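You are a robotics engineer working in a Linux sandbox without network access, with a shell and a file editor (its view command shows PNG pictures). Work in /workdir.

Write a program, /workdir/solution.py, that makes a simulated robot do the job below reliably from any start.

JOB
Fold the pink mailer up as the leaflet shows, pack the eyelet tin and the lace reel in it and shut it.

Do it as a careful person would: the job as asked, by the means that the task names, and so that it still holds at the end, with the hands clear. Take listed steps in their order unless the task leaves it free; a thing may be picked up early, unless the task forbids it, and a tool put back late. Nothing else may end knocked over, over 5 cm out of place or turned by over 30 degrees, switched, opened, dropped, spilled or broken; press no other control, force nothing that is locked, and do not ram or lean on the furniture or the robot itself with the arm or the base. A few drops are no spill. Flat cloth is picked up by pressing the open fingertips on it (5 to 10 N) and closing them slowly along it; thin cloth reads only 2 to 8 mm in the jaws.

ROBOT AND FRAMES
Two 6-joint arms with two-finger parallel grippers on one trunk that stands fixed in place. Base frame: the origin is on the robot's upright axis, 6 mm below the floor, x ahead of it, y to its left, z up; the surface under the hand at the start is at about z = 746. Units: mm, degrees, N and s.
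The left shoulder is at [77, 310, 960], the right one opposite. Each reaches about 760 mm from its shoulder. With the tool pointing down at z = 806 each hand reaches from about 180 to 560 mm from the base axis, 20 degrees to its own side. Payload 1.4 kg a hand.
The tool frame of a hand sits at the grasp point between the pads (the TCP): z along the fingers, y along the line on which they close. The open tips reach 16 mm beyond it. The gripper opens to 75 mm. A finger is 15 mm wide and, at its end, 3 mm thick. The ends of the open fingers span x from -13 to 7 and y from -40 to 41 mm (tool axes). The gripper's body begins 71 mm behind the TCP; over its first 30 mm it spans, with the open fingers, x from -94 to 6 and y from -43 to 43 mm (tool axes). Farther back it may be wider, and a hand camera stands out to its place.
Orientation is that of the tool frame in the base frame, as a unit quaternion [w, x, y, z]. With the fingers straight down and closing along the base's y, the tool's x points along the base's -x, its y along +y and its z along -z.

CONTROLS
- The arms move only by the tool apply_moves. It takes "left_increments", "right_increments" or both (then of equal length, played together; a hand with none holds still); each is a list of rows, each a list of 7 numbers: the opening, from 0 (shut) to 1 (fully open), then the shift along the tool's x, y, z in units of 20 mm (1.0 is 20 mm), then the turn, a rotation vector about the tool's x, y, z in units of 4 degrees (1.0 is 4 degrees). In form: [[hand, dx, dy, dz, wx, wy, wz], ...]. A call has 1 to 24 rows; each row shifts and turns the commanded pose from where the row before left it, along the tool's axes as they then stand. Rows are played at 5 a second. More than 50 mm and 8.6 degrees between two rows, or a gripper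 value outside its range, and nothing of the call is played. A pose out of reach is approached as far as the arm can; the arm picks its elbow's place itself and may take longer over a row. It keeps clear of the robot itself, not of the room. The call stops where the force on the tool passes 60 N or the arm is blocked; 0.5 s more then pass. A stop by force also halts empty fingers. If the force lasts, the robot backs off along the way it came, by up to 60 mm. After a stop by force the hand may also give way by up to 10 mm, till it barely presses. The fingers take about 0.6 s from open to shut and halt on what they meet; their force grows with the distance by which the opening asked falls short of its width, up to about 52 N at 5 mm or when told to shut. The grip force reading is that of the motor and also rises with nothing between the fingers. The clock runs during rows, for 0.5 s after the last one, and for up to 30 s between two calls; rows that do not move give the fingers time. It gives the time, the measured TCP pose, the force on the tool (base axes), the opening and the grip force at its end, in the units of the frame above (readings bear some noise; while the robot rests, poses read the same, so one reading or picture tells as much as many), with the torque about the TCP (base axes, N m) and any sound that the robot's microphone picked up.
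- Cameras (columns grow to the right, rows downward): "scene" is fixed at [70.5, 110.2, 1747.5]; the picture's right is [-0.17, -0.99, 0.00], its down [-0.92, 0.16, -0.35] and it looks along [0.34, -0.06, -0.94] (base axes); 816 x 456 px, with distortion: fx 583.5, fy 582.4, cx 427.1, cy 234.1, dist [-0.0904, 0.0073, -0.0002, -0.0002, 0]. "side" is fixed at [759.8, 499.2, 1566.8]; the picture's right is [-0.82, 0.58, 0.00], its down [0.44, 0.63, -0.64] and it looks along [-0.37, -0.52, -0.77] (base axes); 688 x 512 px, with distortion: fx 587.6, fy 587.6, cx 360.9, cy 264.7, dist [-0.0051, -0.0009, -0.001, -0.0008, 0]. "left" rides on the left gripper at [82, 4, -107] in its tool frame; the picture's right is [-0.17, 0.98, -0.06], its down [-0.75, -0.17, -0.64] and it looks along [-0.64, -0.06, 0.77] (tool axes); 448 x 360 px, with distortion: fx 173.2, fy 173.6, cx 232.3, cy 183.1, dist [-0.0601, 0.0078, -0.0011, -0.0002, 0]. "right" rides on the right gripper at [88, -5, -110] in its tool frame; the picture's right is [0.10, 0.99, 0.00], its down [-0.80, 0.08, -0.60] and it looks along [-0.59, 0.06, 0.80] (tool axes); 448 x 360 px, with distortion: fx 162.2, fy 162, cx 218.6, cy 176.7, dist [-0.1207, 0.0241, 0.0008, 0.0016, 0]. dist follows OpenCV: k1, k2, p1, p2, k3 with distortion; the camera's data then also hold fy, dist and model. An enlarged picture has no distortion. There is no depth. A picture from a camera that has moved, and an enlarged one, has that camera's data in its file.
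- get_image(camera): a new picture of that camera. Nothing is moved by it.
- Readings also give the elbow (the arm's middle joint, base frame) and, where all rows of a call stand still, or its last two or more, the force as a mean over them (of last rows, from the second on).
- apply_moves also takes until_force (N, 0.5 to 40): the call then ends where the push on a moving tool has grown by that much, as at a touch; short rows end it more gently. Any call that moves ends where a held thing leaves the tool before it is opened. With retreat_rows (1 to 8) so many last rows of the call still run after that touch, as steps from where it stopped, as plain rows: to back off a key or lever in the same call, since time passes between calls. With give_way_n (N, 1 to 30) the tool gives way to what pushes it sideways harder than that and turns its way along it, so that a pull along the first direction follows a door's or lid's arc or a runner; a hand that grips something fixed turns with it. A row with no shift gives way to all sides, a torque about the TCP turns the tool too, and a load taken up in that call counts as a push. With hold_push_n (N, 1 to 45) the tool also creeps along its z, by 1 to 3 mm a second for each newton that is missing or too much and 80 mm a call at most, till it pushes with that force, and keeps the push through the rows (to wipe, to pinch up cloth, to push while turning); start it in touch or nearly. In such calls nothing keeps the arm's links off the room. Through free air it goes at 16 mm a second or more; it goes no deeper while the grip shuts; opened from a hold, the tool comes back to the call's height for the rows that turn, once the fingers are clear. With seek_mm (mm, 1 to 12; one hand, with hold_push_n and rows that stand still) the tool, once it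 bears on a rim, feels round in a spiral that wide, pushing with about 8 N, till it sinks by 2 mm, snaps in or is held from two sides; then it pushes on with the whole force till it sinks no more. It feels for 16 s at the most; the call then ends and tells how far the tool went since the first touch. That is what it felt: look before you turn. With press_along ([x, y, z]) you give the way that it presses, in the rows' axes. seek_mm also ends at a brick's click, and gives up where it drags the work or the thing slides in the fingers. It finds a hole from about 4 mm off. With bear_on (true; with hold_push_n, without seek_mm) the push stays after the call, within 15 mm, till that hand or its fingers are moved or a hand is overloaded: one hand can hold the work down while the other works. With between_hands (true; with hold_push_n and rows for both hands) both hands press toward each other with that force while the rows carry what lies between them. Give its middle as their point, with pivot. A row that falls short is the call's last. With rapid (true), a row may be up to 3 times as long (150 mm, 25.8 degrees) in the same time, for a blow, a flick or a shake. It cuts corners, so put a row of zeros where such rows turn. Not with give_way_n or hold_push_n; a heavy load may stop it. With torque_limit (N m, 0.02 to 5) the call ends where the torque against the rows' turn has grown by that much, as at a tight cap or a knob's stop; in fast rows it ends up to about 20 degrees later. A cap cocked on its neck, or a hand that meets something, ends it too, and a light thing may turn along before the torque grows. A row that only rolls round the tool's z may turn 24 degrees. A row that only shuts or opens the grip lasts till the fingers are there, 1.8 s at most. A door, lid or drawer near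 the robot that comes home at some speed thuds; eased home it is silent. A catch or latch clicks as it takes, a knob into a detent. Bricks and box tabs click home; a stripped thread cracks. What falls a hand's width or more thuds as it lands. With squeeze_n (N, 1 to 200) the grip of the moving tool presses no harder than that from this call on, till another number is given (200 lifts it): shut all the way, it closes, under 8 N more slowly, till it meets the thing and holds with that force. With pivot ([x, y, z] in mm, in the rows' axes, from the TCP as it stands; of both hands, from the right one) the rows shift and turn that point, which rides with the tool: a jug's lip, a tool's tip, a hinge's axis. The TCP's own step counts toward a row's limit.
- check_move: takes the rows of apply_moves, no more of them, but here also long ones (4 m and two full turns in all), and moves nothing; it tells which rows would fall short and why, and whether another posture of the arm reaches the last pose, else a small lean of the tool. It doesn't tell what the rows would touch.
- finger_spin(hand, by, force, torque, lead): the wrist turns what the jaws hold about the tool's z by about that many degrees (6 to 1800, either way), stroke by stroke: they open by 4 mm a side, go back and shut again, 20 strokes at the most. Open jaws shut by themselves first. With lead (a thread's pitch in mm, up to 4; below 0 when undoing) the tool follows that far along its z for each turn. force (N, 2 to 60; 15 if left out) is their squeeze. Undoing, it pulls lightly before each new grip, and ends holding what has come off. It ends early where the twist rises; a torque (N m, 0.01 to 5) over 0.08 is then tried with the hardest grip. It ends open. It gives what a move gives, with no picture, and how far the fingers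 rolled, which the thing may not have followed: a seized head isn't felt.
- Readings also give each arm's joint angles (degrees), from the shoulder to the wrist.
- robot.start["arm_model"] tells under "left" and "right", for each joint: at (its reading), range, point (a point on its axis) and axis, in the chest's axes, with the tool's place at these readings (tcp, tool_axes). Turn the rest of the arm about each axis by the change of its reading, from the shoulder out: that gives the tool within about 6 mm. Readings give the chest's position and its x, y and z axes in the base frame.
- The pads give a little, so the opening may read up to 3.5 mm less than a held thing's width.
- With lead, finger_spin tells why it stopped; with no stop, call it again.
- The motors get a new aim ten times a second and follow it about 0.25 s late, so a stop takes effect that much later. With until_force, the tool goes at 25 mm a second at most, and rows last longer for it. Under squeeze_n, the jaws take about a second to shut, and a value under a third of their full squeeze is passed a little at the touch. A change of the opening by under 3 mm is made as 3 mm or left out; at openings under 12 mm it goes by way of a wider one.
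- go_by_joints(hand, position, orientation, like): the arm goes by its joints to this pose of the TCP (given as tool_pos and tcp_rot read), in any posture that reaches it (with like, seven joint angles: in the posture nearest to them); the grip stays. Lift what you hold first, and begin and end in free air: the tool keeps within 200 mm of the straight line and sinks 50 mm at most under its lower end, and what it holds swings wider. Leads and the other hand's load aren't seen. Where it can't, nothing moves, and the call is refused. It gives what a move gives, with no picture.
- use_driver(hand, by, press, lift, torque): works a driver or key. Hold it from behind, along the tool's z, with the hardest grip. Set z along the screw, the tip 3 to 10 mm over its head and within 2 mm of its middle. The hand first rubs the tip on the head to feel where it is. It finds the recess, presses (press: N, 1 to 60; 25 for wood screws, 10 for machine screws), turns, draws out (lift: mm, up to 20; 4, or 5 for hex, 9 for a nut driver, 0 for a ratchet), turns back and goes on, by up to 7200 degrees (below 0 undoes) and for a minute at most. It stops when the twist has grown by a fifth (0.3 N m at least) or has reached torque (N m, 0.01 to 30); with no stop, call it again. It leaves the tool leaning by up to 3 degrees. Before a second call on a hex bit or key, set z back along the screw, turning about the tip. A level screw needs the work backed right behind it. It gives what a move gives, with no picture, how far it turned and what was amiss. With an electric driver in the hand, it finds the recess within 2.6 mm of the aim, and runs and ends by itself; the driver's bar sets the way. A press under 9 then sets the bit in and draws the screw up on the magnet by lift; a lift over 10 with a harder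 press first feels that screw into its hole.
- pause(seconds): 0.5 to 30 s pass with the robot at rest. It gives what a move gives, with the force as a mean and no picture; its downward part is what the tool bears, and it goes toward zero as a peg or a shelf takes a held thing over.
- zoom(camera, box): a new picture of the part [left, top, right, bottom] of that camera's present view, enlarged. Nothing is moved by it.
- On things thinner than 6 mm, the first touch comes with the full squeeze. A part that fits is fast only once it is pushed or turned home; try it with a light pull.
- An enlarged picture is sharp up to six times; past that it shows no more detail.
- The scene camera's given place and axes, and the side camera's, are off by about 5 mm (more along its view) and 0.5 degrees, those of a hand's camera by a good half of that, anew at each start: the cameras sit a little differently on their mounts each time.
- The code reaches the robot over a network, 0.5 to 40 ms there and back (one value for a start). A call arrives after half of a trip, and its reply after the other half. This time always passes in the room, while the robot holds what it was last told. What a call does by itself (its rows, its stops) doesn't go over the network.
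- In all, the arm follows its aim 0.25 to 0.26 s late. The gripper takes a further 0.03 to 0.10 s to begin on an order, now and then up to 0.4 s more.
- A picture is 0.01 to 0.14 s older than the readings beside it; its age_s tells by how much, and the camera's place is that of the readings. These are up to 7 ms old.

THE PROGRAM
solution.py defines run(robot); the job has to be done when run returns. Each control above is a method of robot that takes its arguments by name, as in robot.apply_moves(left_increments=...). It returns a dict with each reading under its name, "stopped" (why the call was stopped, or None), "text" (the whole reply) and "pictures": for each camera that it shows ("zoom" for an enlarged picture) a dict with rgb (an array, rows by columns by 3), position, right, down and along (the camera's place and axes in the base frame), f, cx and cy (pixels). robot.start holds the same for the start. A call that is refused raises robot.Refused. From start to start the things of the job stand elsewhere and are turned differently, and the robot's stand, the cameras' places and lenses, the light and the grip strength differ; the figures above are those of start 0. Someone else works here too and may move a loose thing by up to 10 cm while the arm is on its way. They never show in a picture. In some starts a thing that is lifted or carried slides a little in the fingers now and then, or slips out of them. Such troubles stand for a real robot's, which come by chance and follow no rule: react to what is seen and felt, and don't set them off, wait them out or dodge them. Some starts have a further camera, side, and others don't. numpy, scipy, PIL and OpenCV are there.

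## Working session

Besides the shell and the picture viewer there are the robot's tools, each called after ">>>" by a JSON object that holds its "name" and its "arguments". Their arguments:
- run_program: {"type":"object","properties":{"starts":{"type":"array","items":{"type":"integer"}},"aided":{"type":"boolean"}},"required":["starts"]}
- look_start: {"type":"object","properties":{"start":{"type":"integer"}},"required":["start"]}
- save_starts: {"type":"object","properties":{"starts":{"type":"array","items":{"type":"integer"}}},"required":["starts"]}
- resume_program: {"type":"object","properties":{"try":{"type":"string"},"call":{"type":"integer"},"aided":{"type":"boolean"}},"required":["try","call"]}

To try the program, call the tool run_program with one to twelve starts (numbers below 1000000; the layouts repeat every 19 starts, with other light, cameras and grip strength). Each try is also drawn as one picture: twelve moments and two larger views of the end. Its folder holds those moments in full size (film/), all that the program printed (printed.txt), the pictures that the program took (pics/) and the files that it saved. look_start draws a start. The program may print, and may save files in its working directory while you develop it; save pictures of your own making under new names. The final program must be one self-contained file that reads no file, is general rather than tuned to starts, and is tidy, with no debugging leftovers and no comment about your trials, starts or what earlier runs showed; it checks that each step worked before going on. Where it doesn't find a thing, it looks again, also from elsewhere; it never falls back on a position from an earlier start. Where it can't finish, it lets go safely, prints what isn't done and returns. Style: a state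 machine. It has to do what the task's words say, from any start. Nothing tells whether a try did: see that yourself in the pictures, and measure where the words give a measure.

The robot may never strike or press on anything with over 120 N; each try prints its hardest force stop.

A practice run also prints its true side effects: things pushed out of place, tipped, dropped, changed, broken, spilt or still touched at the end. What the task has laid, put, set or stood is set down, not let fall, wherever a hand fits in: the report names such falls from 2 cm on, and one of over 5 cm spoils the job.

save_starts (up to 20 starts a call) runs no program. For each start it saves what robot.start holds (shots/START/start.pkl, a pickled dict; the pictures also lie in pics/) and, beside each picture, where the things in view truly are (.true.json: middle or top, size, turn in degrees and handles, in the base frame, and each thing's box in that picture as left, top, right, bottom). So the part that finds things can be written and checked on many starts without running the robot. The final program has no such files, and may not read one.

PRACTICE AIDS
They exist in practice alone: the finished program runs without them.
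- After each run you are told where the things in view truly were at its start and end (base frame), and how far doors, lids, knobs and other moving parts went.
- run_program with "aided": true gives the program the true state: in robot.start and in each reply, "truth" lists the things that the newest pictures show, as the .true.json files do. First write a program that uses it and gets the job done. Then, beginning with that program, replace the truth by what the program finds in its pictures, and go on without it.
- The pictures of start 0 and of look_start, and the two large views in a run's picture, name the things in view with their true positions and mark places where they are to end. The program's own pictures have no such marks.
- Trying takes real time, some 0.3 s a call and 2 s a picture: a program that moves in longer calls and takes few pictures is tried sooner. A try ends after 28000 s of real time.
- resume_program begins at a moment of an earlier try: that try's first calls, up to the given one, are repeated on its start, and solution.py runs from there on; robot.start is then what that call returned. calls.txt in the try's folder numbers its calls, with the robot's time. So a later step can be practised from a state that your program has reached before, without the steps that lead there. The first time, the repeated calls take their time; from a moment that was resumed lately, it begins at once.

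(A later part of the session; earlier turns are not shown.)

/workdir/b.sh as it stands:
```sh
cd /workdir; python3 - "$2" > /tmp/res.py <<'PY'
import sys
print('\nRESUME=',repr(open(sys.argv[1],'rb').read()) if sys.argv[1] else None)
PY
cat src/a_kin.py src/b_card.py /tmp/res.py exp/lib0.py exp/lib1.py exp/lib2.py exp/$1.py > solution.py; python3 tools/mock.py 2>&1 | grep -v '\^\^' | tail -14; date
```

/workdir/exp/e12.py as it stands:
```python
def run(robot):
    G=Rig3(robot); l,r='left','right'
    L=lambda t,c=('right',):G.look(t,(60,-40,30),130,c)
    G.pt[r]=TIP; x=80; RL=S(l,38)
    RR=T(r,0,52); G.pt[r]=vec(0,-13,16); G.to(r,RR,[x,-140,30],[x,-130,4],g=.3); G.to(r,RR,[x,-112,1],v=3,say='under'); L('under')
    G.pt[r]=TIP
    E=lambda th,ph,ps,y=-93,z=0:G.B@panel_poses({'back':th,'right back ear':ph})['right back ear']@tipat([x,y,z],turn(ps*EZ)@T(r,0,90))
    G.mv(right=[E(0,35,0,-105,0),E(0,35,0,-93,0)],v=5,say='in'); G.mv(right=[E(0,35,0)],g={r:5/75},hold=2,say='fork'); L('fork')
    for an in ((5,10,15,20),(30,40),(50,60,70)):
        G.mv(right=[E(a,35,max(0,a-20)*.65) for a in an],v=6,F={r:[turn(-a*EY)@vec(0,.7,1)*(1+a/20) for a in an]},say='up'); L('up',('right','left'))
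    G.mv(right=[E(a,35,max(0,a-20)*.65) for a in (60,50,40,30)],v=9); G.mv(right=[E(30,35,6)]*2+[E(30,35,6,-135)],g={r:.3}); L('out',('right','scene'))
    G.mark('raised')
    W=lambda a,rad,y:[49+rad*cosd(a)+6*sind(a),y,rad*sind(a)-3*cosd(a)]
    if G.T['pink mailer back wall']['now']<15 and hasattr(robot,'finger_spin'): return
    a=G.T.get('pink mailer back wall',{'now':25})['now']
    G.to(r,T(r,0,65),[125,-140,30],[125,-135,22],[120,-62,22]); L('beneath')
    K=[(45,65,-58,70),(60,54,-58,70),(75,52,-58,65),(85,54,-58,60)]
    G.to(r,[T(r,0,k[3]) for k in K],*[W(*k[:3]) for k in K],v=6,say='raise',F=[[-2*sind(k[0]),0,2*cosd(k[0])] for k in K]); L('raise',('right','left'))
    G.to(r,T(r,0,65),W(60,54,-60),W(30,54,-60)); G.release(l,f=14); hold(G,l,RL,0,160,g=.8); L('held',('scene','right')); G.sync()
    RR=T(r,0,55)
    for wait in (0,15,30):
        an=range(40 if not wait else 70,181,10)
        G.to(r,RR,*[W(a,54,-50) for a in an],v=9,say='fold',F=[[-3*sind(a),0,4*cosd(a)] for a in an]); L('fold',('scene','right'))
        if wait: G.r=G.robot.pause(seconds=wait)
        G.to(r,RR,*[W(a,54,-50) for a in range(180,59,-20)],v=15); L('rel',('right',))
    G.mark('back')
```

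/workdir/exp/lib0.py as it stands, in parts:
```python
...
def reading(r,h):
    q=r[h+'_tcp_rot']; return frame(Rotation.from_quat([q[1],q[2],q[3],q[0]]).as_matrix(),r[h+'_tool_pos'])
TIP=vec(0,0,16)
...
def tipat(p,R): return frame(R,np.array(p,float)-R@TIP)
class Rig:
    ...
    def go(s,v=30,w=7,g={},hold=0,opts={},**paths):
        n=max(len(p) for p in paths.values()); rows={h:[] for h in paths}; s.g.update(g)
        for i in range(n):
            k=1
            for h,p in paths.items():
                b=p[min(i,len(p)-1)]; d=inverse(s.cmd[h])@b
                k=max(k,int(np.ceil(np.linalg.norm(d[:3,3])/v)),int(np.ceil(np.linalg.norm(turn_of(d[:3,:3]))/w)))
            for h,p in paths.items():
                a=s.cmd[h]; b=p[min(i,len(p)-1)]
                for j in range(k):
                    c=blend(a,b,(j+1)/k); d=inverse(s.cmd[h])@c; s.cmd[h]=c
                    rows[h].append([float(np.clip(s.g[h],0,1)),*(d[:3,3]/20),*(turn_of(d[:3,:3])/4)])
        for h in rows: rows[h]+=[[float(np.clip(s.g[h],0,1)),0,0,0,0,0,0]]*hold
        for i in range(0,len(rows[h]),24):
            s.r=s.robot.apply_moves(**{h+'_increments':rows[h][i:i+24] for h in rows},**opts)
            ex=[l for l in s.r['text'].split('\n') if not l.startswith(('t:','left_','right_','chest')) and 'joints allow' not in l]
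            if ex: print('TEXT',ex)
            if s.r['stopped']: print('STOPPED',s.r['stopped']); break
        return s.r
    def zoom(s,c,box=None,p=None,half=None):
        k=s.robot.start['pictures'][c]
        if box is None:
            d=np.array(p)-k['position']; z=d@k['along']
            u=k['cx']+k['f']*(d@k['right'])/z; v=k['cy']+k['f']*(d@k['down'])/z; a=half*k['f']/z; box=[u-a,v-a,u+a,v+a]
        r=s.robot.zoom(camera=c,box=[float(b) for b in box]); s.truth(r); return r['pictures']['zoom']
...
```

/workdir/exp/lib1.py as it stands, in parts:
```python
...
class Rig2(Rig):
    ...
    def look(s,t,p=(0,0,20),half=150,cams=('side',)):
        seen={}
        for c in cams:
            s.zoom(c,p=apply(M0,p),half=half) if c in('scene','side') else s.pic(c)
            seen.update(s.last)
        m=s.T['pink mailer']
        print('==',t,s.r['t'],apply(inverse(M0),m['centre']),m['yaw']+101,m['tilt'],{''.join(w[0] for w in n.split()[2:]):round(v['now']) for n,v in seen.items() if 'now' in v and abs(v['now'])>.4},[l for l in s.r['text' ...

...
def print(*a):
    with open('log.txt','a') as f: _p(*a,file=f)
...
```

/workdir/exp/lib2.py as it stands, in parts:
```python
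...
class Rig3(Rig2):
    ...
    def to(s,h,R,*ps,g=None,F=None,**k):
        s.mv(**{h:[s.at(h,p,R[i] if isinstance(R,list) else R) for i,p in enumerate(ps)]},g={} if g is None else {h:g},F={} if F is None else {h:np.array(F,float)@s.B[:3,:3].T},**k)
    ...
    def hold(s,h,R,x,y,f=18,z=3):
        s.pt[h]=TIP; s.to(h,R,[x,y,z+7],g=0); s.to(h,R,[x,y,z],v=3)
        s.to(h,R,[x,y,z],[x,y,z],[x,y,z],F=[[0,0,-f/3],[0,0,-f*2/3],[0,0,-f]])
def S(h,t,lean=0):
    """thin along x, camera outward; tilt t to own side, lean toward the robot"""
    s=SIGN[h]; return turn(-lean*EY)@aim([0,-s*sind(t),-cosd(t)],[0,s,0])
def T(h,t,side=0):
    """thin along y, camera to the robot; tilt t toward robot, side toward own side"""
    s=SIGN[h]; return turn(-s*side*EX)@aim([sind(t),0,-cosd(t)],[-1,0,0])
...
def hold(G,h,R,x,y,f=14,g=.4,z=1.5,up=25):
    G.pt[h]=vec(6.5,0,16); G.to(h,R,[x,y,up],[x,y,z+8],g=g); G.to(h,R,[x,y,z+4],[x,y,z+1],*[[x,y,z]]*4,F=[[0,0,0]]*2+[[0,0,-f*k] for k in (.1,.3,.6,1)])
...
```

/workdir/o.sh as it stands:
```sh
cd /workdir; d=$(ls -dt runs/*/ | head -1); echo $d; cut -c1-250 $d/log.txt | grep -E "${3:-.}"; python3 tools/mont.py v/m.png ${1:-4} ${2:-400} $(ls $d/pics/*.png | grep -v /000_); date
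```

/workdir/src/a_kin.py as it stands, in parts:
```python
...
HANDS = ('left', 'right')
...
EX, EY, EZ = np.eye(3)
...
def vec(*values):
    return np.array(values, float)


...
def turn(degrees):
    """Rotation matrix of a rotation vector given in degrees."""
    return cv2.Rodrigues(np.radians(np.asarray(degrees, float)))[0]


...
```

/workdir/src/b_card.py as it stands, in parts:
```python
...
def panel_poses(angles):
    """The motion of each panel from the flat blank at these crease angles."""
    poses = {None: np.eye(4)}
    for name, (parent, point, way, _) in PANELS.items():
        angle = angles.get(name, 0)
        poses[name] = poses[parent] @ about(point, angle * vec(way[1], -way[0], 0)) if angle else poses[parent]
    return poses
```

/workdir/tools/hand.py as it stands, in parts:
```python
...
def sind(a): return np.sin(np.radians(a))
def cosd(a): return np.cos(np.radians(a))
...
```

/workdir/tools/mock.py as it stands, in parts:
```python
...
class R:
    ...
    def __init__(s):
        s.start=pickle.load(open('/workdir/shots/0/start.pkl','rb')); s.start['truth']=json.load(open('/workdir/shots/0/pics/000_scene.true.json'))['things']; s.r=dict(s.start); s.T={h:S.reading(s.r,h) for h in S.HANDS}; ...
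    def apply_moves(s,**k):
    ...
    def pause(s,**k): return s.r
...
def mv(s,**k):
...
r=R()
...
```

View /workdir/v/rect.png

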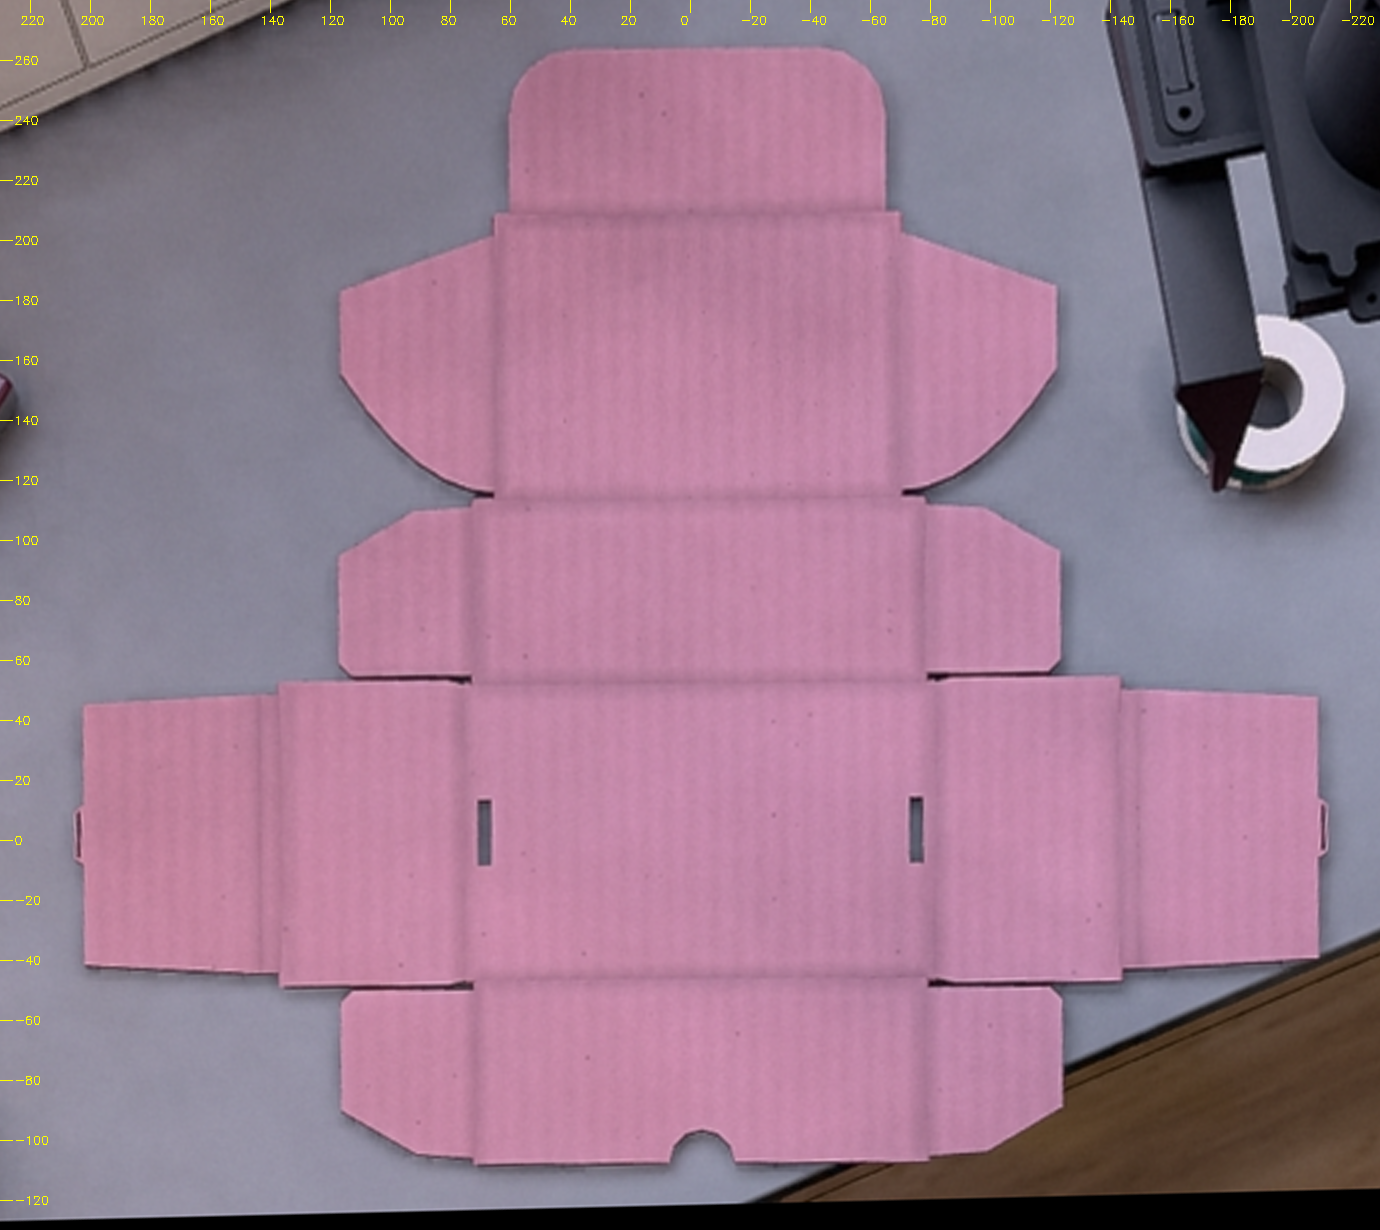

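```bash
cd /workdir && cat tools/t7.py tools/mont.py; python3 - <<'E'
import pickle,numpy as np
np.set_printoptions(precision=2,suppress=True,linewidth=200)
for i in range(19):
    s=pickle.load(open(f'shots/{i}/start.pkl','rb')); c=s['pictures']['scene']
    print(i,np.round(c['position']),np.array(c['along']),c['rgb'].shape[:2],round(c['f']),'side' in s['pictures'],np.round(s['left_tool_pos']),np.round(s['right_tool_pos']),s['pictures']['left']['rgb'].shape[:2],round(s['pictures']['left']['f']))
print(s.keys(), c.keys())
D=pickle.load(open('runs/004_start0/cal.pkl','rb'))
print([(z['rgb'].shape,round(z['f'])) for z in D['fixed'][:4]], D['data'][0]['z']['rgb'].shape, D['data'][0]['z'].keys())
E
```

```text
from flatfit import *
import json
from mont import mont
from PIL import Image
ims=[]
for k in range(19):
    s=pickle.load(open(f'shots/{k}/start.pkl','rb')); th={}
    for c in ('left','right','side','scene'):
        try: th.update({t['name']:t for t in json.load(open(f'shots/{k}/pics/000_{c}.true.json'))['things']})
        except Exception as e: pass
    m=th['pink mailer']; z=m['centre'][2]; c=s['pictures']['scene']
    X,Y=np.meshgrid(np.arange(900,50,-3.),np.arange(520,-520,-3.),indexing='ij')
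    u=proj(c,apply(inverse(campose(c)),np.stack([X,Y,X*0+z],-1))).astype('f4'); im=cv2.remap(c['rgb'],u[...,0],u[...,1],1)
    cv2.line(im,(0,243),(400,243),(255,255,0)); cv2.drawMarker(im,(173,167),(0,255,0)); ims.append(Image.fromarray(im))
    M=frame(turn(EZ*(m['yaw']+90)),m['centre'])
    print(k,m['centre'][:2],m['yaw']+90,*[apply(inverse(M),th[n]['centre'])[:2].round() if n in th else None for n in ('eyelet tin','lace reel')])
mont(ims,'v/m.png',5,347)
import sys
from PIL import Image, ImageDraw
def mont(files,out,cols=3,w=600,labels=None,crop=None):
    ims=[Image.open(f).convert('RGB') if isinstance(f,str) else f for f in files]
    if crop: ims=[i.crop(crop) for i in ims]
    ims=[i.resize((w,int(i.height*w/i.width)),Image.LANCZOS) for i in ims]
    h=max(i.height for i in ims); rows=(len(ims)+cols-1)//cols
    M=Image.new('RGB',(w*cols,h*rows))
    for k,i in enumerate(ims):
        M.paste(i,(k%cols*w,k//cols*h))
        d=ImageDraw.Draw(M); t=labels[k] if labels else (files[k].split('/')[-1] if isinstance(files[k],str) else str(k))
        d.rectangle([k%cols*w,k//cols*h,k%cols*w+6*len(t)+4,k//cols*h+12],fill='black'); d.text((k%cols*w+2,k//cols*h),t,fill='yellow')
    M.save(out)
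if __name__=='__main__':
    mont(sys.argv[4:],sys.argv[1],int(sys.argv[2]),int(sys.argv[3]))
0 [  70.  110. 1748.] [ 0.34 -0.06 -0.94] (456, 816) 584 True [267. 458. 956.] [ 351. -180.  957.] (360, 448) 173
1 [ 144. -134. 1687.] [ 0.21  0.24 -0.95] (456, 816) 494 True [346. 261. 952.] [270. -47. 952.] (360, 448) 162
2 [ 331.  177. 1759.] [ 0.13 -0.27 -0.95] (456, 816) 589 True [302. 390. 980.] [ 313. -240. 1028.] (360, 448) 166
3 [ 134.   94. 1827.] [ 0.3  -0.06 -0.95] (456, 816) 562 True [296. 413. 954.] [ 220. -505. 1002.] (360, 448) 196
4 [ 285.  -70. 1866.] [ 0.18  0.21 -0.96] (456, 816) 539 True [258. 471. 981.] [ 268. -455. 1014.] (360, 448) 169
5 [ 115. -178. 1801.] [ 0.19  0.37 -0.91] (456, 816) 572 True [357. 366. 944.] [ 398. -399.  938.] (360, 448) 161
6 [ 278.  124. 1872.] [ 0.15 -0.07 -0.99] (456, 816) 613 True [202. 520. 999.] [ 303. -390.  949.] (360, 448) 181
7 [ 158.  186. 1805.] [ 0.1  -0.19 -0.98] (456, 816) 461 True [377. 445. 946.] [ 273. -191. 1023.] (360, 448) 181
8 [ 198.   62. 1869.] [ 0.19 -0.01 -0.98] (456, 816) 577 True [231. 607. 951.] [ 305. -382.  965.] (360, 448) 174
9 [ 454.    5. 1811.] [-0.06 -0.1  -0.99] (456, 816) 501 True [314. 360. 946.] [ 282. -275. 1010.] (360, 448) 169
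10 [ 150.  158. 1834.] [ 0.25 -0.14 -0.96] (456, 816) 464 True [309. 549. 949.] [ 276. -448. 1006.] (360, 448) 162
11 [ 290. -166. 1701.] [ 0.25  0.21 -0.95] (456, 816) 527 True [310. 120. 954.] [ 333. -210.  953.] (360, 448) 244
12 [  72.   15. 1806.] [ 0.29 -0.11 -0.95] (456, 816) 572 True [367. 461. 942.] [ 224. -502.  980.] (360, 448) 181
13 [ 205.  -71. 1837.] [ 0.18  0.06 -0.98] (456, 816) 524 True [313. 309. 956.] [ 303. -392.  973.] (360, 448) 164
14 [ 237. -393. 1741.] [ 0.1   0.43 -0.9 ] (456, 816) 538 True [352. 181. 948.] [ 353. -491.  949.] (360, 448) 183
15 [ 137.   48. 1654.] [ 0.36 -0.09 -0.93] (456, 816) 511 True [353. 177. 956.] [ 302. -134.  956.] (360, 448) 148
16 [ 216.   61. 1888.] [ 0.23 -0.07 -0.97] (456, 816) 601 True [333. 523. 947.] [ 260. -467.  971.] (360, 448) 165
17 [ 258.   40. 1888.] [ 0.16 -0.13 -0.98] (456, 816) 475 True [ 239.  486. 1011.] [ 354. -489.  947.] (360, 448) 148
18 [  28.  186. 2128.] [ 0.25 -0.13 -0.96] (456, 816) 589 True [313. 542. 946.] [ 303. -140.  979.] (360, 448) 156
dict_keys(['stopped', 'text', 't', 'left_tool_pos', 'left_tcp_rot', 'left_contact_force', 'left_torque', 'left_gripper_width', 'left_finger_force', 'left_joint angles', 'left_elbow', 'right_tool_pos', 'right_tcp_rot', 'right_contact_force', 'right_torque', 'right_gripper_width', 'right_finger_force', 'right_joint angles', 'right_elbow', 'chest position', 'chest axes', 'pictures', 'arm_model']) dict_keys(['position', 'right', 'down', 'along', 'f', 'cx', 'cy', 'fy', 'dist', 'model', 'age_s', 'rgb'])
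[((453, 816, 3), 1127), ((510, 688, 3), 1257), ((453, 816, 3), 3884), ((453, 816, 3), 3854)] (358, 448, 3) dict_keys(['position', 'right', 'down', 'along', 'f', 'cx', 'cy', 'age_s', 'rgb'])
```

```bash
cd /workdir && python3 tools/t7.py
```

```text
0 [334.0, -16.0] -11.0 [130. 261.] [ 139. -185.]
1 [266.0, 50.0] -3.0 [ 90. 278.] [ 138. -232.]
2 [381.0, -137.0] -7.0 [112. 200.] [  70. -192.]
3 [363.0, -92.0] -1.0 [225. 194.] [ 236. -264.]
4 [436.0, -11.0] 9.0 [296. 264.] [ 152. -192.]
5 [234.0, 114.0] 0.0 [136. 204.] [245. -92.]
6 [429.0, 142.0] 13.0 [ 133. -169.] [161. 212.]
7 [268.0, -76.0] -38.0 [ 15. 302.] [ 130. -227.]
8 [369.0, 134.0] 21.0 [ 142. -192.] [128. 204.]
9 [330.0, -178.0] -17.0 [131. 199.] [ 228. -168.]
10 [471.0, 31.0] 4.0 [206. 247.] [ 150. -199.]
11 [421.0, -40.0] -13.0 [ 124. -188.] [200. 221.]
12 [338.0, -62.0] -44.0 [ 96. 265.] [ 130. -195.]
13 [290.0, 125.0] -1.0 [ 135. -262.] [118. 207.]
14 [324.0, 67.0] -6.0 [ 178. -269.] [149. 206.]
15 [438.0, 26.0] -51.0 [ 91. 217.] [ 119. -160.]
16 [435.0, -28.0] 17.0 [253. 186.] [ 129. -207.]
17 [390.0, 85.0] -5.0 [186. 162.] [ 125. -274.]
18 [304.0, 71.0] -35.0 [109. 228.] [ 267. -262.]
```

View /workdir/v/m.png

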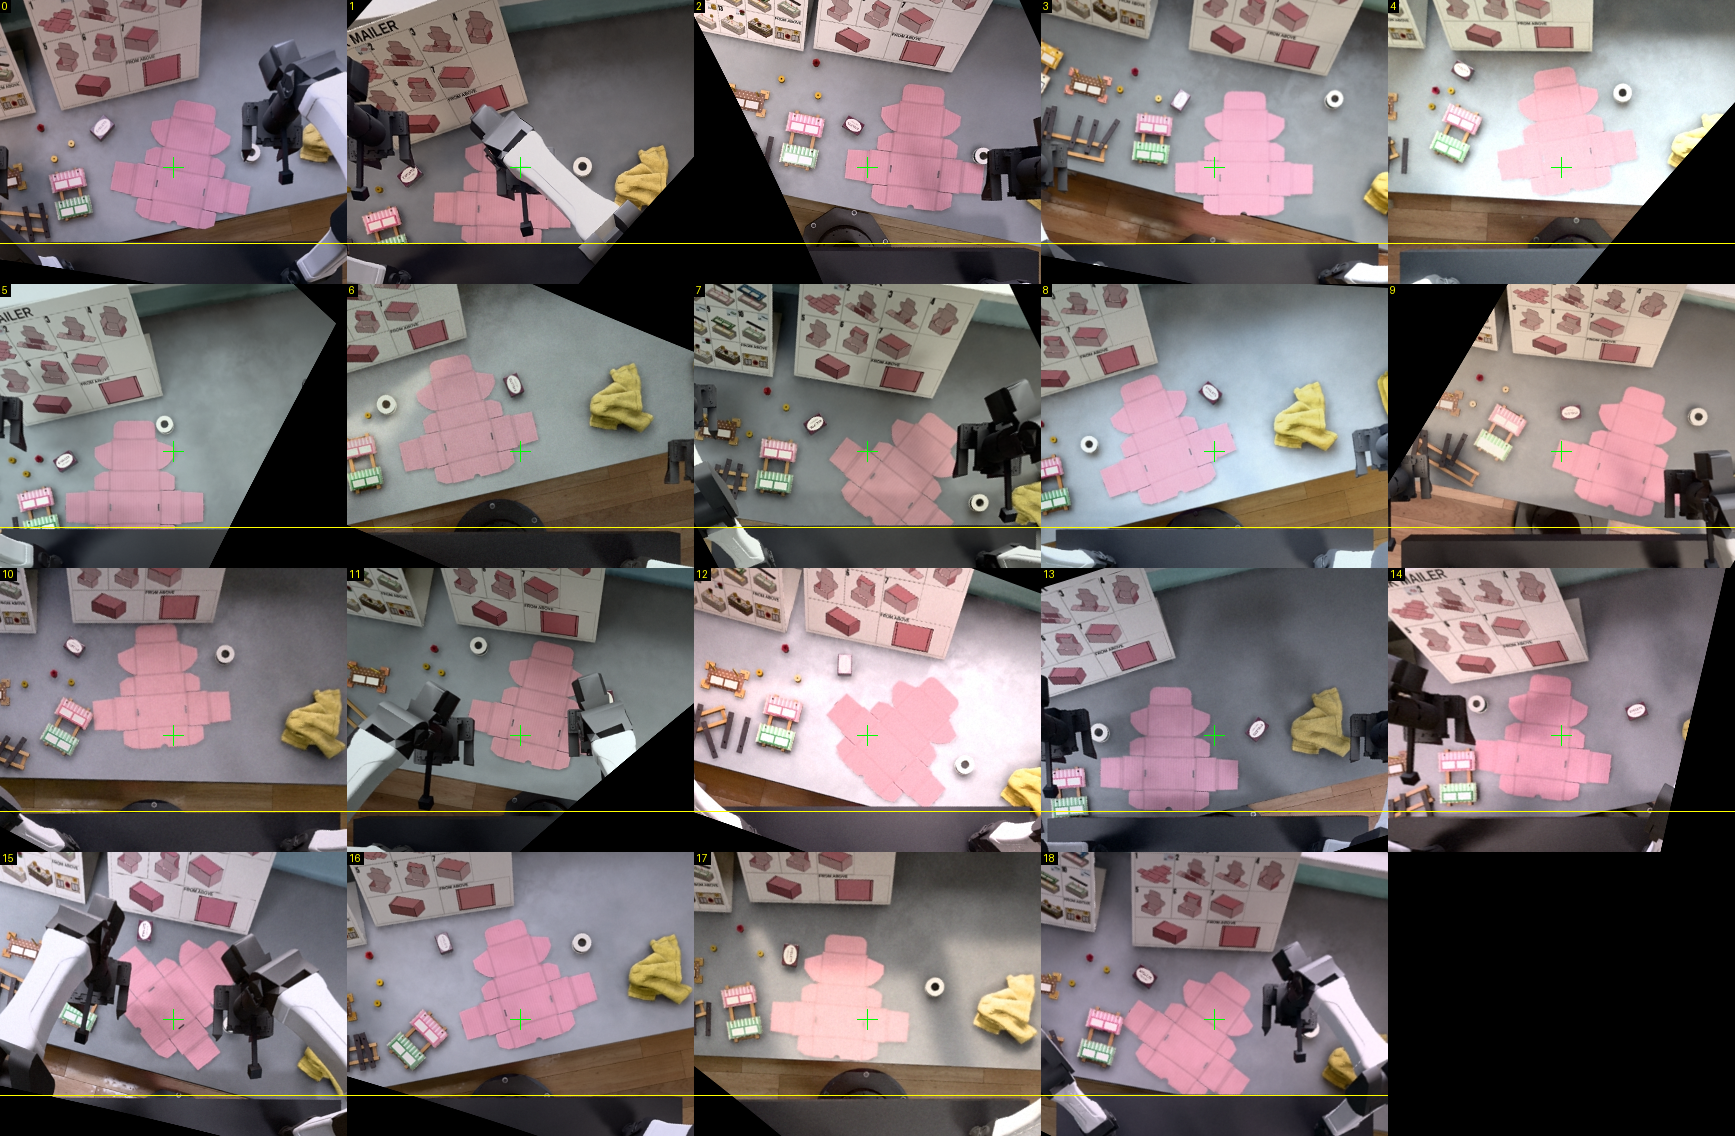

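```bash
cd /workdir && python3 - <<'E'
import pickle,re
s=pickle.load(open('shots/0/start.pkl','rb'))
K={c:{k:(list(map(float,v)) if hasattr(v,'__len__') else v) for k,v in s['pictures'][c].items() if k in('position','right','down','along','f','cx','cy')} for c in('scene','side')}
t=open('exp/lib0.py').read()
t=t.replace("k=s.robot.start['pictures'][c]","k={a:np.array(b) for a,b in FIXED[c].items()}")+f"\nFIXED={K}\n"
t=t.replace("if s.r['stopped']: print('STOPPED',s.r['stopped']); break","""if s.r['stopped']:
                print('STOPPED',s.r['stopped'])
                for h in HANDS:
                    if f'({h} hand)' in s.r['stopped']: s.cmd[h]=reading(s.r,h)
                break""")
open('exp/lib0.py','w').write(t)
t=open('exp/e12.py').read()
t=t.replace("G.mv(right=[E(0,35,0)],g={r:5/75},hold=2,say='fork')","G.mv(right=[E(0,35,0)],g={r:0},hold=3,say='fork',opts=dict(squeeze_n=20))")
t=t.replace("G.mv(right=[E(a,35,max(0,a-20)*.65) for a in (60,50,40,30)],v=9); G.mv(right=[E(30,35,6)]*2+[E(30,35,6,-135)],g={r:.3})","G.mv(right=[E(a,35,max(0,a-20)*.65) for a in (60,50,40,30)],v=9,g={r:.2}); G.mv(right=[E(30,35,6)]*2+[E(30,35,6,-135)],g={r:.3})")
open('exp/e12.py','w').write(t)
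E
sh b.sh e12 runs/023_start0/mark_ear.pkl; python3 tools/mont.py v/m.png 4 400 runs/024_start0/pics/0{24,28,34,40}_right.png runs/024_start0/pics/041_left.png runs/024_start0/pics/045_right.png 2>&1 | tail -1; ls runs/024_start0/film
```

```text
WARN {'table right': -1} ["G.to(r,RR,*[W(a,54,-50) for a in an],v=9,say='fold',F=[[-3*sind(a),0,4"]
WARN {'table right': -1} ["G.to(r,RR,*[W(a,54,-50) for a in range(180,59,-20)],v=15); L('rel',('r"]
WARN {'table right': -1} ["G.to(r,RR,*[W(a,54,-50) for a in an],v=9,say='fold',F=[[-3*sind(a),0,4"]
WARN {'table right': -1} ["G.to(r,RR,*[W(a,54,-50) for a in range(180,59,-20)],v=15); L('rel',('r"]
WARN {'table right': -1} ["G.to(r,RR,*[W(a,54,-50) for a in an],v=9,say='fold',F=[[-3*sind(a),0,4"]
WARN {'table right': -1} ["G.to(r,RR,*[W(a,54,-50) for a in range(180,59,-20)],v=15); L('rel',('r"]
mock ok 22
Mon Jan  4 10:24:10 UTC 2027
00_0s.png
01_5s.png
02_5s.png
03_11s.png
04_17s.png
05_23s.png
06_23s.png
07_28s.png
08_35s.png
09_41s.png
10_41s.png
11_42s.png
```

>>> {"name": "resume_program", "arguments": {"try": "023_start0", "call": 19, "aided": true}}

```text
start 0: the program ran to its end; ended at 132 s after 48 calls; force stops 0; side effects: mailer back is still touched; mailer right back ear is still touched; mailer left roll is still touched; mailer left inner is still touched; mailer right dust is still touched; picture: runs/025_start0/film.png
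truly, at the start (base frame, mm): pink mailer middle [334.0, -16.0, 748.0], turned -101.0 degrees; eyelet tin middle [511.0, 215.0, 754.0], turned -42.0 degrees; pink mailer inside top [338.0, -17.0, 749.0], turned -101.0 degrees; lace reel middle [435.0, -224.0, 755.0], turned 5.0 degrees; spacer strip middle [227.0, 436.0, 759.0], turned 12.0 degrees; board rest middle [239.0, 494.0, 752.0], turned -6.0 degrees; spacer strip middle [240.0, 534.0, 759.0], turned -12.0 degrees; spacer strip middle [237.0, 389.0, 759.0], turned 12.0 degrees; pink mailer right inner wall middle [301.0, -189.0, 748.0], turned to -0.0 degrees (shut 90.0, open 0.0); pink mailer right wall top middle [307.0, -157.0, 748.0], turned to -0.0 degrees (shut 90.0, open 0.0); spacer strip middle [178.0, 485.0, 755.0], turned -26.0 degrees; pink mailer right back ear middle [393.0, -126.0, 748.0], turned to 0.0 degrees (shut 90.0, open 0.0); pink mailer right outer wall middle [314.0, -124.0, 748.0], turned to -0.0 degrees (shut 90.0, open 0.0); book back board middle [359.0, 513.0, 769.0], turned -78.0 degrees; spacer strip middle [197.0, 577.0, 756.0], turned 12.0 degrees; pink mailer right lid wing middle [472.0, -134.0, 748.0], turned to 0.0 degrees (shut 90.0, open 0.0)
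truly, at the end (base frame, mm): pink mailer middle [333.0, -3.0, 775.0], turned -94.0 degrees; eyelet tin middle [511.0, 215.0, 754.0], turned -42.0 degrees; pink mailer inside top [337.0, -3.0, 777.0], turned -94.0 degrees; lace reel middle [437.0, -218.0, 755.0], turned 7.0 degrees; pink mailer left wall top middle [342.0, 137.0, 748.0], turned to 4.2 degrees (shut 90.0, open 0.0); pink mailer right back ear middle [401.0, -97.0, 813.0], turned to 15.7 degrees (shut 90.0, open 0.0); pink mailer left inner wall middle [345.0, 169.0, 748.0], turned to 3.7 degrees (shut 90.0, open 0.0); pink mailer left outer wall middle [340.0, 103.0, 752.0], turned to 5.9 degrees (shut 90.0, open 0.0); pink mailer back wall middle [410.0, -6.0, 786.0], turned to 20.8 degrees (shut 90.0, open 0.0); pink mailer left back ear middle [415.0, 87.0, 763.0], turned to 1.4 degrees (shut 90.0, open 0.0); pink mailer right outer wall middle [326.0, -109.0, 801.0], turned to -1.3 degrees (shut 90.0, open 0.0); pink mailer right lid wing middle [473.0, -79.0, 846.0], turned to 50.0 degrees (shut 90.0, open 0.0); pink mailer right wall top middle [323.0, -142.0, 808.0], turned to -0.0 degrees (shut 90.0, open 0.0); pink mailer lid middle [484.0, -5.0, 811.0], turned to -1.7 degrees (shut 90.0, open 0.0); pink mailer left front ear middle [261.0, 96.0, 753.0], turned to 1.5 degrees (shut 90.0, open 0.0); pink mailer right inner wall middle [321.0, -174.0, 815.0], turned to -0.0 degrees (shut 90.0, open 0.0)
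truly, parts that move: pink mailer right inner wall turns from 90 (shut) to 0 (open) degrees: -0 at the start, -0 to -0 on the way, -0 at the end; pink mailer right wall top turns from 90 (shut) to 0 (open) degrees: -0 at the start, -0 to -0 on the way, -0 at the end; pink mailer right back ear turns from 90 (shut) to 0 (open) degrees: 0 at the start, 0 to 37.9 on the way, 15.7 at the end; pink mailer right outer wall turns from 90 (shut) to 0 (open) degrees: -0 at the start, -1.5 to -0 on the way, -1.3 at the end; pink mailer right lid wing turns from 90 (shut) to 0 (open) degrees: 0 at the start, 0 to 67.6 on the way, 50 at the end; pink mailer left outer wall turns from 90 (shut) to 0 (open) degrees: 0 at the start, 0 to 5.9 on the way, 5.9 at the end; pink mailer left front ear turns from 90 (shut) to 0 (open) degrees: 0 at the start, 0 to 4.4 on the way, 1.5 at the end; pink mailer front wall turns from 90 (shut) to 0 (open) degrees: 0 at the start, 0 to 0 on the way, 0 at the end
```

```bash
cd /workdir && sh o.sh 5 340
```

```text
runs/025_start0/
under r goal [  80. -112.    1.] tip [  79.7 -112.7    1.6] F [-0.6  0.3  1. ] w 22.1
== under 30.2 [ 0.2 -1.   0. ] 0.0 0 {'rbe': 14} 
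in r goal [ 80.  -89.7  10.3] tip [ 81.1 -91.6   9.9] F [-0.4 -1.5 -0.1] w 22.1
fork r goal [ 80.  -89.7  10.3] tip [ 82.9 -90.2  10.5] F [-1.  -1.3  2.1] w 2.6
== fork 34.0 [ 0.2 -1.   0. ] 0.0 0 {'rbe': 34} 
up r goal [ 74.6 -89.7  20.3] tip [ 77.4 -89.4  21.8] F [ 4.  -1.7 -3. ] w 2.6
== up 35.4 [ 0.2 -1.   0. ] 0.0 0 {'rbe': 35, 'bw': 19} 
up r goal [ 66.1 -89.7  27.8] tip [ 68.6 -89.8  28.6] F [ 3.6 -1.6 -5.7] w 2.6
== up 36.9 [ 0.2 -1.   0. ] 0.0 0 {'rbe': 36, 'bw': 34} 
up r goal [ 49.9 -89.7  32.7] tip [ 51.3 -89.   35.4] F [ 7.4 -4.6 -3.2] w 2.9
== up 39.2 [1.  0.2 1. ] 1.0 1 {'rbe': 38, 'low': 1, 'lfe': 1, 'bw': 62} 
== out 43.1 [-0.  0.  0.] 0.0 0 {'rbe': 21, 'low': 1, 'lfe': 1, 'bw': 26} 
MARK raised 38
== beneath 46.0 [8.3 4.7 0. ] 7.0 0 {'rbe': 21, 'rlw': 7, 'low': 1, 'lfe': 1, 'bw': 34} 
raise r goal [ 59.7 -58.   53.5] tip [ 78.7 -63.   55. ] F [ 6.1 -2.3 -4.3] w 23.0
== raise 49.4 [7.3 4.5 5. ] 7.0 4 {'rbe': 27, 'rlw': 3, 'low': 3, 'lfe': 3, 'bw': 70, 'lwt': 1} 
== held 56.6 [3.6 7.8 0. ] 7.0 0 {'rbe': 16, 'rlw': 17, 'bw': 38, 'l': 1, 'lfe': 1} 
fold r goal [ -5. -50.   3.] tip [ 13.5 -58.5   8.8] F [ 3.1 -9.3 12.3] w 22.4
== fold 64.8 [-26.8  12.1   5. ] -2.0 4 {'rbe': 20, 'low': 4, 'row': -1, 'bw': 30, 'lbe': 1, 'rlw': 51, 'lfe': 4, 'l': -1} 
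== rel 68.1 [-1.1 16.1 27. ] 7.0 13 {'rbe': 10, 'lwt': 4, 'liw': 4, 'low': 5, 'bw': 21, 'row': -2, 'lbe': 1, 'rlw': 40, 'lfe': 1, 'l': -1} 
fold r goal [ -5. -50.   3.] tip [ 13.4 -58.9   8.6] F [ 2.7 -8.9 11.7] w 21.8
== fold 73.6 [-27.2   9.    5. ] -2.0 4 {'rbe': 24, 'low': 4, 'bw': 25, 'lbe': 1, 'rlw': 62, 'lfe': 4, 'l': -1} 
== rel 92.4 [-3.7 13.6 27. ] 7.0 14 {'rbe': 15, 'lwt': 4, 'liw': 4, 'low': 6, 'bw': 21, 'lbe': 1, 'row': -1, 'rlw': 48, 'l': -1, 'lfe': 1} 
fold r goal [ -5. -50.   3.] tip [ 10.5 -58.8   8.7] F [ 2.4 -8.3 12. ] w 21.8
== fold 97.8 [-28.8   6.6   6. ] -2.0 4 {'rbe': 24, 'low': 4, 'bw': 24, 'lbe': 2, 'rlw': 68, 'lfe': 4, 'l': -1} 
== rel 131.7 [-3.5 12.6 27. ] 7.0 14 {'lwt': 4, 'rbe': 16, 'liw': 4, 'low': 6, 'bw': 21, 'lbe': 1, 'row': -1, 'rlw': 50, 'l': -2, 'lfe': 2} 
MARK back 67
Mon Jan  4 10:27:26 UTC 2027
```

View /workdir/v/m.png

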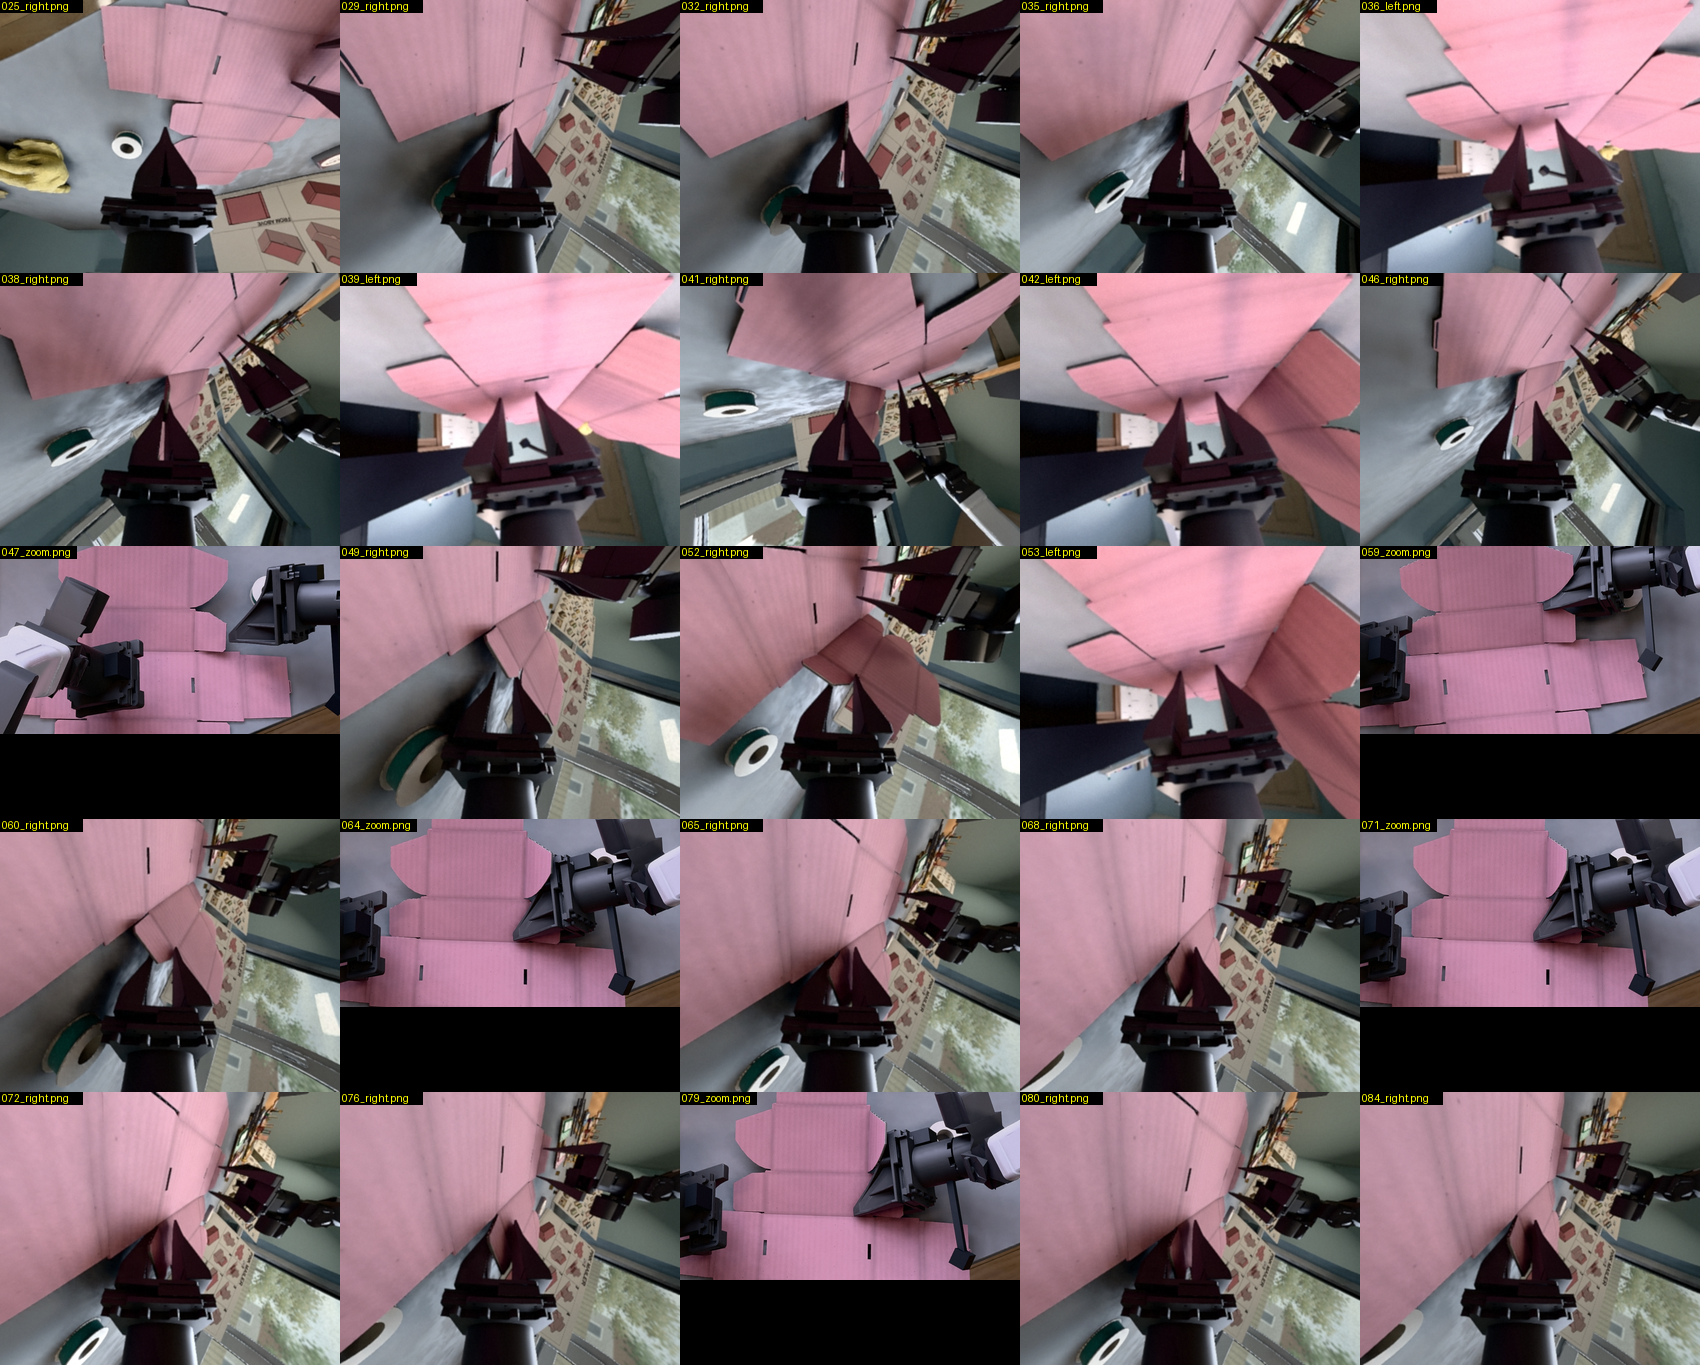

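```bash
cd /workdir
cat > exp/e13.py <<'E'
def run(robot):
    G=Rig3(robot); l,r='left','right'
    L=lambda t,c=('right',):G.look(t,(60,-40,30),130,c)
    G.pt[r]=TIP; x=80; RL=S(l,38)
    RR=T(r,0,52); G.pt[r]=vec(0,-13,16); G.to(r,RR,[x,-140,30],[x,-130,4],g=.3); G.to(r,RR,[x,-112,1],v=3)
    G.pt[r]=TIP
    E=lambda th,ph,ps,y=-93,z=0:G.B@panel_poses({'back':th,'right back ear':ph})['right back ear']@tipat([x,y,z],turn(ps*EZ)@T(r,0,90))
    G.mv(right=[E(0,35,0,-105,0),E(0,35,0,-93,0)],v=5)
    a0=0
    for wait in (1,4):
        G.mv(right=[E(a0,35,max(0,a0-20)*.65)],g={r:0},hold=3,opts=dict(squeeze_n=20))
        an=range(a0+5,71,5)
        G.mv(right=[E(a,35,max(0,a-20)*.65) for a in an],v=9,F={r:[turn(-a*EY)@vec(0,.7,1)*(1+a/20) for a in an]},say='up'); L('up')
        for k in range(wait): G.r=G.robot.pause(seconds=30)
        L('waited')
        if wait==4:
            G.release(l,f=14); G.pt[l]=TIP; R=T(l,45)
            P=lambda a:[49+130*cosd(a),30,130*sind(a)]
            G.to(l,RL,[-20,60,130],g=0); G.to(l,R,P(85),P(70))
            for a in (55,45,35): G.to(l,R,P(a),v=6,say='neg'); L('neg',('right','left','side'))
            G.to(l,R,P(85)); L('neg rel',('right','left','side'))
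            hold(G,l,RL,-20,40,up=100)
        G.mv(right=[E(a,35,max(0,a-20)*.65) for a in (60,50,40,30)],v=9,g={r:.3}); L('rel'); a0=30
    G.mv(right=[E(30,35,6,-135)]); L('out')
    R=T(r,20,20); G.to(r,R,[80,-130,60],[80,-50,60],[100,-50,40],g=0); G.to(r,R,[103,-50,3],v=5,say='flat'); L('flat'); G.to(r,R,[90,-50,60]); L('flat rel')
E
sh b.sh e13 runs/023_start0/mark_ear.pkl
```

```text
mock ok 22
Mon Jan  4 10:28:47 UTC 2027
```

>>> {"name": "resume_program", "arguments": {"try": "023_start0", "call": 19, "aided": true}}

```text
start 0: the program ran to its end; ended at 229 s after 48 calls; force stops 0; side effects: mailer is still touched; picture: runs/026_start0/film.png
truly, at the start (base frame, mm): pink mailer middle [334.0, -16.0, 748.0], turned -101.0 degrees; eyelet tin middle [511.0, 215.0, 754.0], turned -42.0 degrees; pink mailer inside top [338.0, -17.0, 749.0], turned -101.0 degrees; lace reel middle [435.0, -224.0, 755.0], turned 5.0 degrees; spacer strip middle [227.0, 436.0, 759.0], turned 12.0 degrees; board rest middle [239.0, 494.0, 752.0], turned -6.0 degrees; spacer strip middle [240.0, 534.0, 759.0], turned -12.0 degrees; spacer strip middle [237.0, 389.0, 759.0], turned 12.0 degrees; pink mailer right inner wall middle [301.0, -189.0, 748.0], turned to -0.0 degrees (shut 90.0, open 0.0); pink mailer right wall top middle [307.0, -157.0, 748.0], turned to -0.0 degrees (shut 90.0, open 0.0); spacer strip middle [178.0, 485.0, 755.0], turned -26.0 degrees; pink mailer right back ear middle [393.0, -126.0, 748.0], turned to 0.0 degrees (shut 90.0, open 0.0); pink mailer right outer wall middle [314.0, -124.0, 748.0], turned to -0.0 degrees (shut 90.0, open 0.0); book back board middle [359.0, 513.0, 769.0], turned -78.0 degrees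; spacer strip middle [197.0, 577.0, 756.0], turned 12.0 degrees; pink mailer right lid wing middle [472.0, -134.0, 748.0], turned to 0.0 degrees (shut 90.0, open 0.0)
truly, at the end (base frame, mm): pink mailer middle [317.0, 6.0, 748.0], turned -105.0 degrees; eyelet tin middle [511.0, 215.0, 754.0], turned -42.0 degrees; pink mailer inside top [320.0, 5.0, 749.0], turned -105.0 degrees; lace reel middle [435.0, -224.0, 755.0], turned 5.0 degrees; pink mailer right back ear middle [364.0, -106.0, 762.0], turned to 15.9 degrees (shut 90.0, open 0.0); pink mailer right lid wing middle [443.0, -120.0, 763.0], turned to -1.4 degrees (shut 90.0, open 0.0); pink mailer back wall middle [392.0, -14.0, 757.0], turned to 17.2 degrees (shut 90.0, open 0.0); pink mailer front wall middle [240.0, 26.0, 748.0], turned to 1.3 degrees (shut 90.0, open 0.0); pink mailer left outer wall middle [345.0, 111.0, 748.0], turned to 0.8 degrees (shut 90.0, open 0.0); pink mailer lid middle [466.0, -34.0, 764.0], turned to -19.7 degrees (shut 90.0, open 0.0); pink mailer left back ear middle [415.0, 79.0, 756.0], turned to 0.0 degrees (shut 90.0, open 0.0); pink mailer left front ear middle [266.0, 119.0, 749.0], turned to 1.4 degrees (shut 90.0, open 0.0); pink mailer left wall top middle [353.0, 144.0, 749.0], turned to 0.0 degrees (shut 90.0, open 0.0); pink mailer right outer wall middle [288.0, -100.0, 748.0], turned to 0.3 degrees (shut 90.0, open 0.0); pink mailer right front ear middle [216.0, -67.0, 748.0], turned to 0.0 degrees (shut 90.0, open 0.0); pink mailer tuck flap middle [538.0, -53.0, 761.0], turned to 1.3 degrees (shut 90.0, open 0.0)
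truly, parts that move: pink mailer right inner wall turns from 90 (shut) to 0 (open) degrees: -0 at the start, -0.1 to -0 on the way, -0.1 at the end; pink mailer right wall top turns from 90 (shut) to 0 (open) degrees: -0 at the start, -0.1 to -0 on the way, -0.1 at the end; pink mailer right back ear turns from 90 (shut) to 0 (open) degrees: 0 at the start, 0 to 37.3 on the way, 15.9 at the end; pink mailer right outer wall turns from 90 (shut) to 0 (open) degrees: -0 at the start, -0 to 0.3 on the way, 0.3 at the end; pink mailer right lid wing turns from 90 (shut) to 0 (open) degrees: 0 at the start, -2.2 to 0 on the way, -1.4 at the end; pink mailer left outer wall turns from 90 (shut) to 0 (open) degrees: 0 at the start, 0 to 1.6 on the way, 0.8 at the end; pink mailer left front ear turns from 90 (shut) to 0 (open) degrees: 0 at the start, 0 to 1.4 on the way, 1.4 at the end; pink mailer front wall turns from 90 (shut) to 0 (open) degrees: 0 at the start, 0 to 2.4 on the way, 1.3 at the end
```

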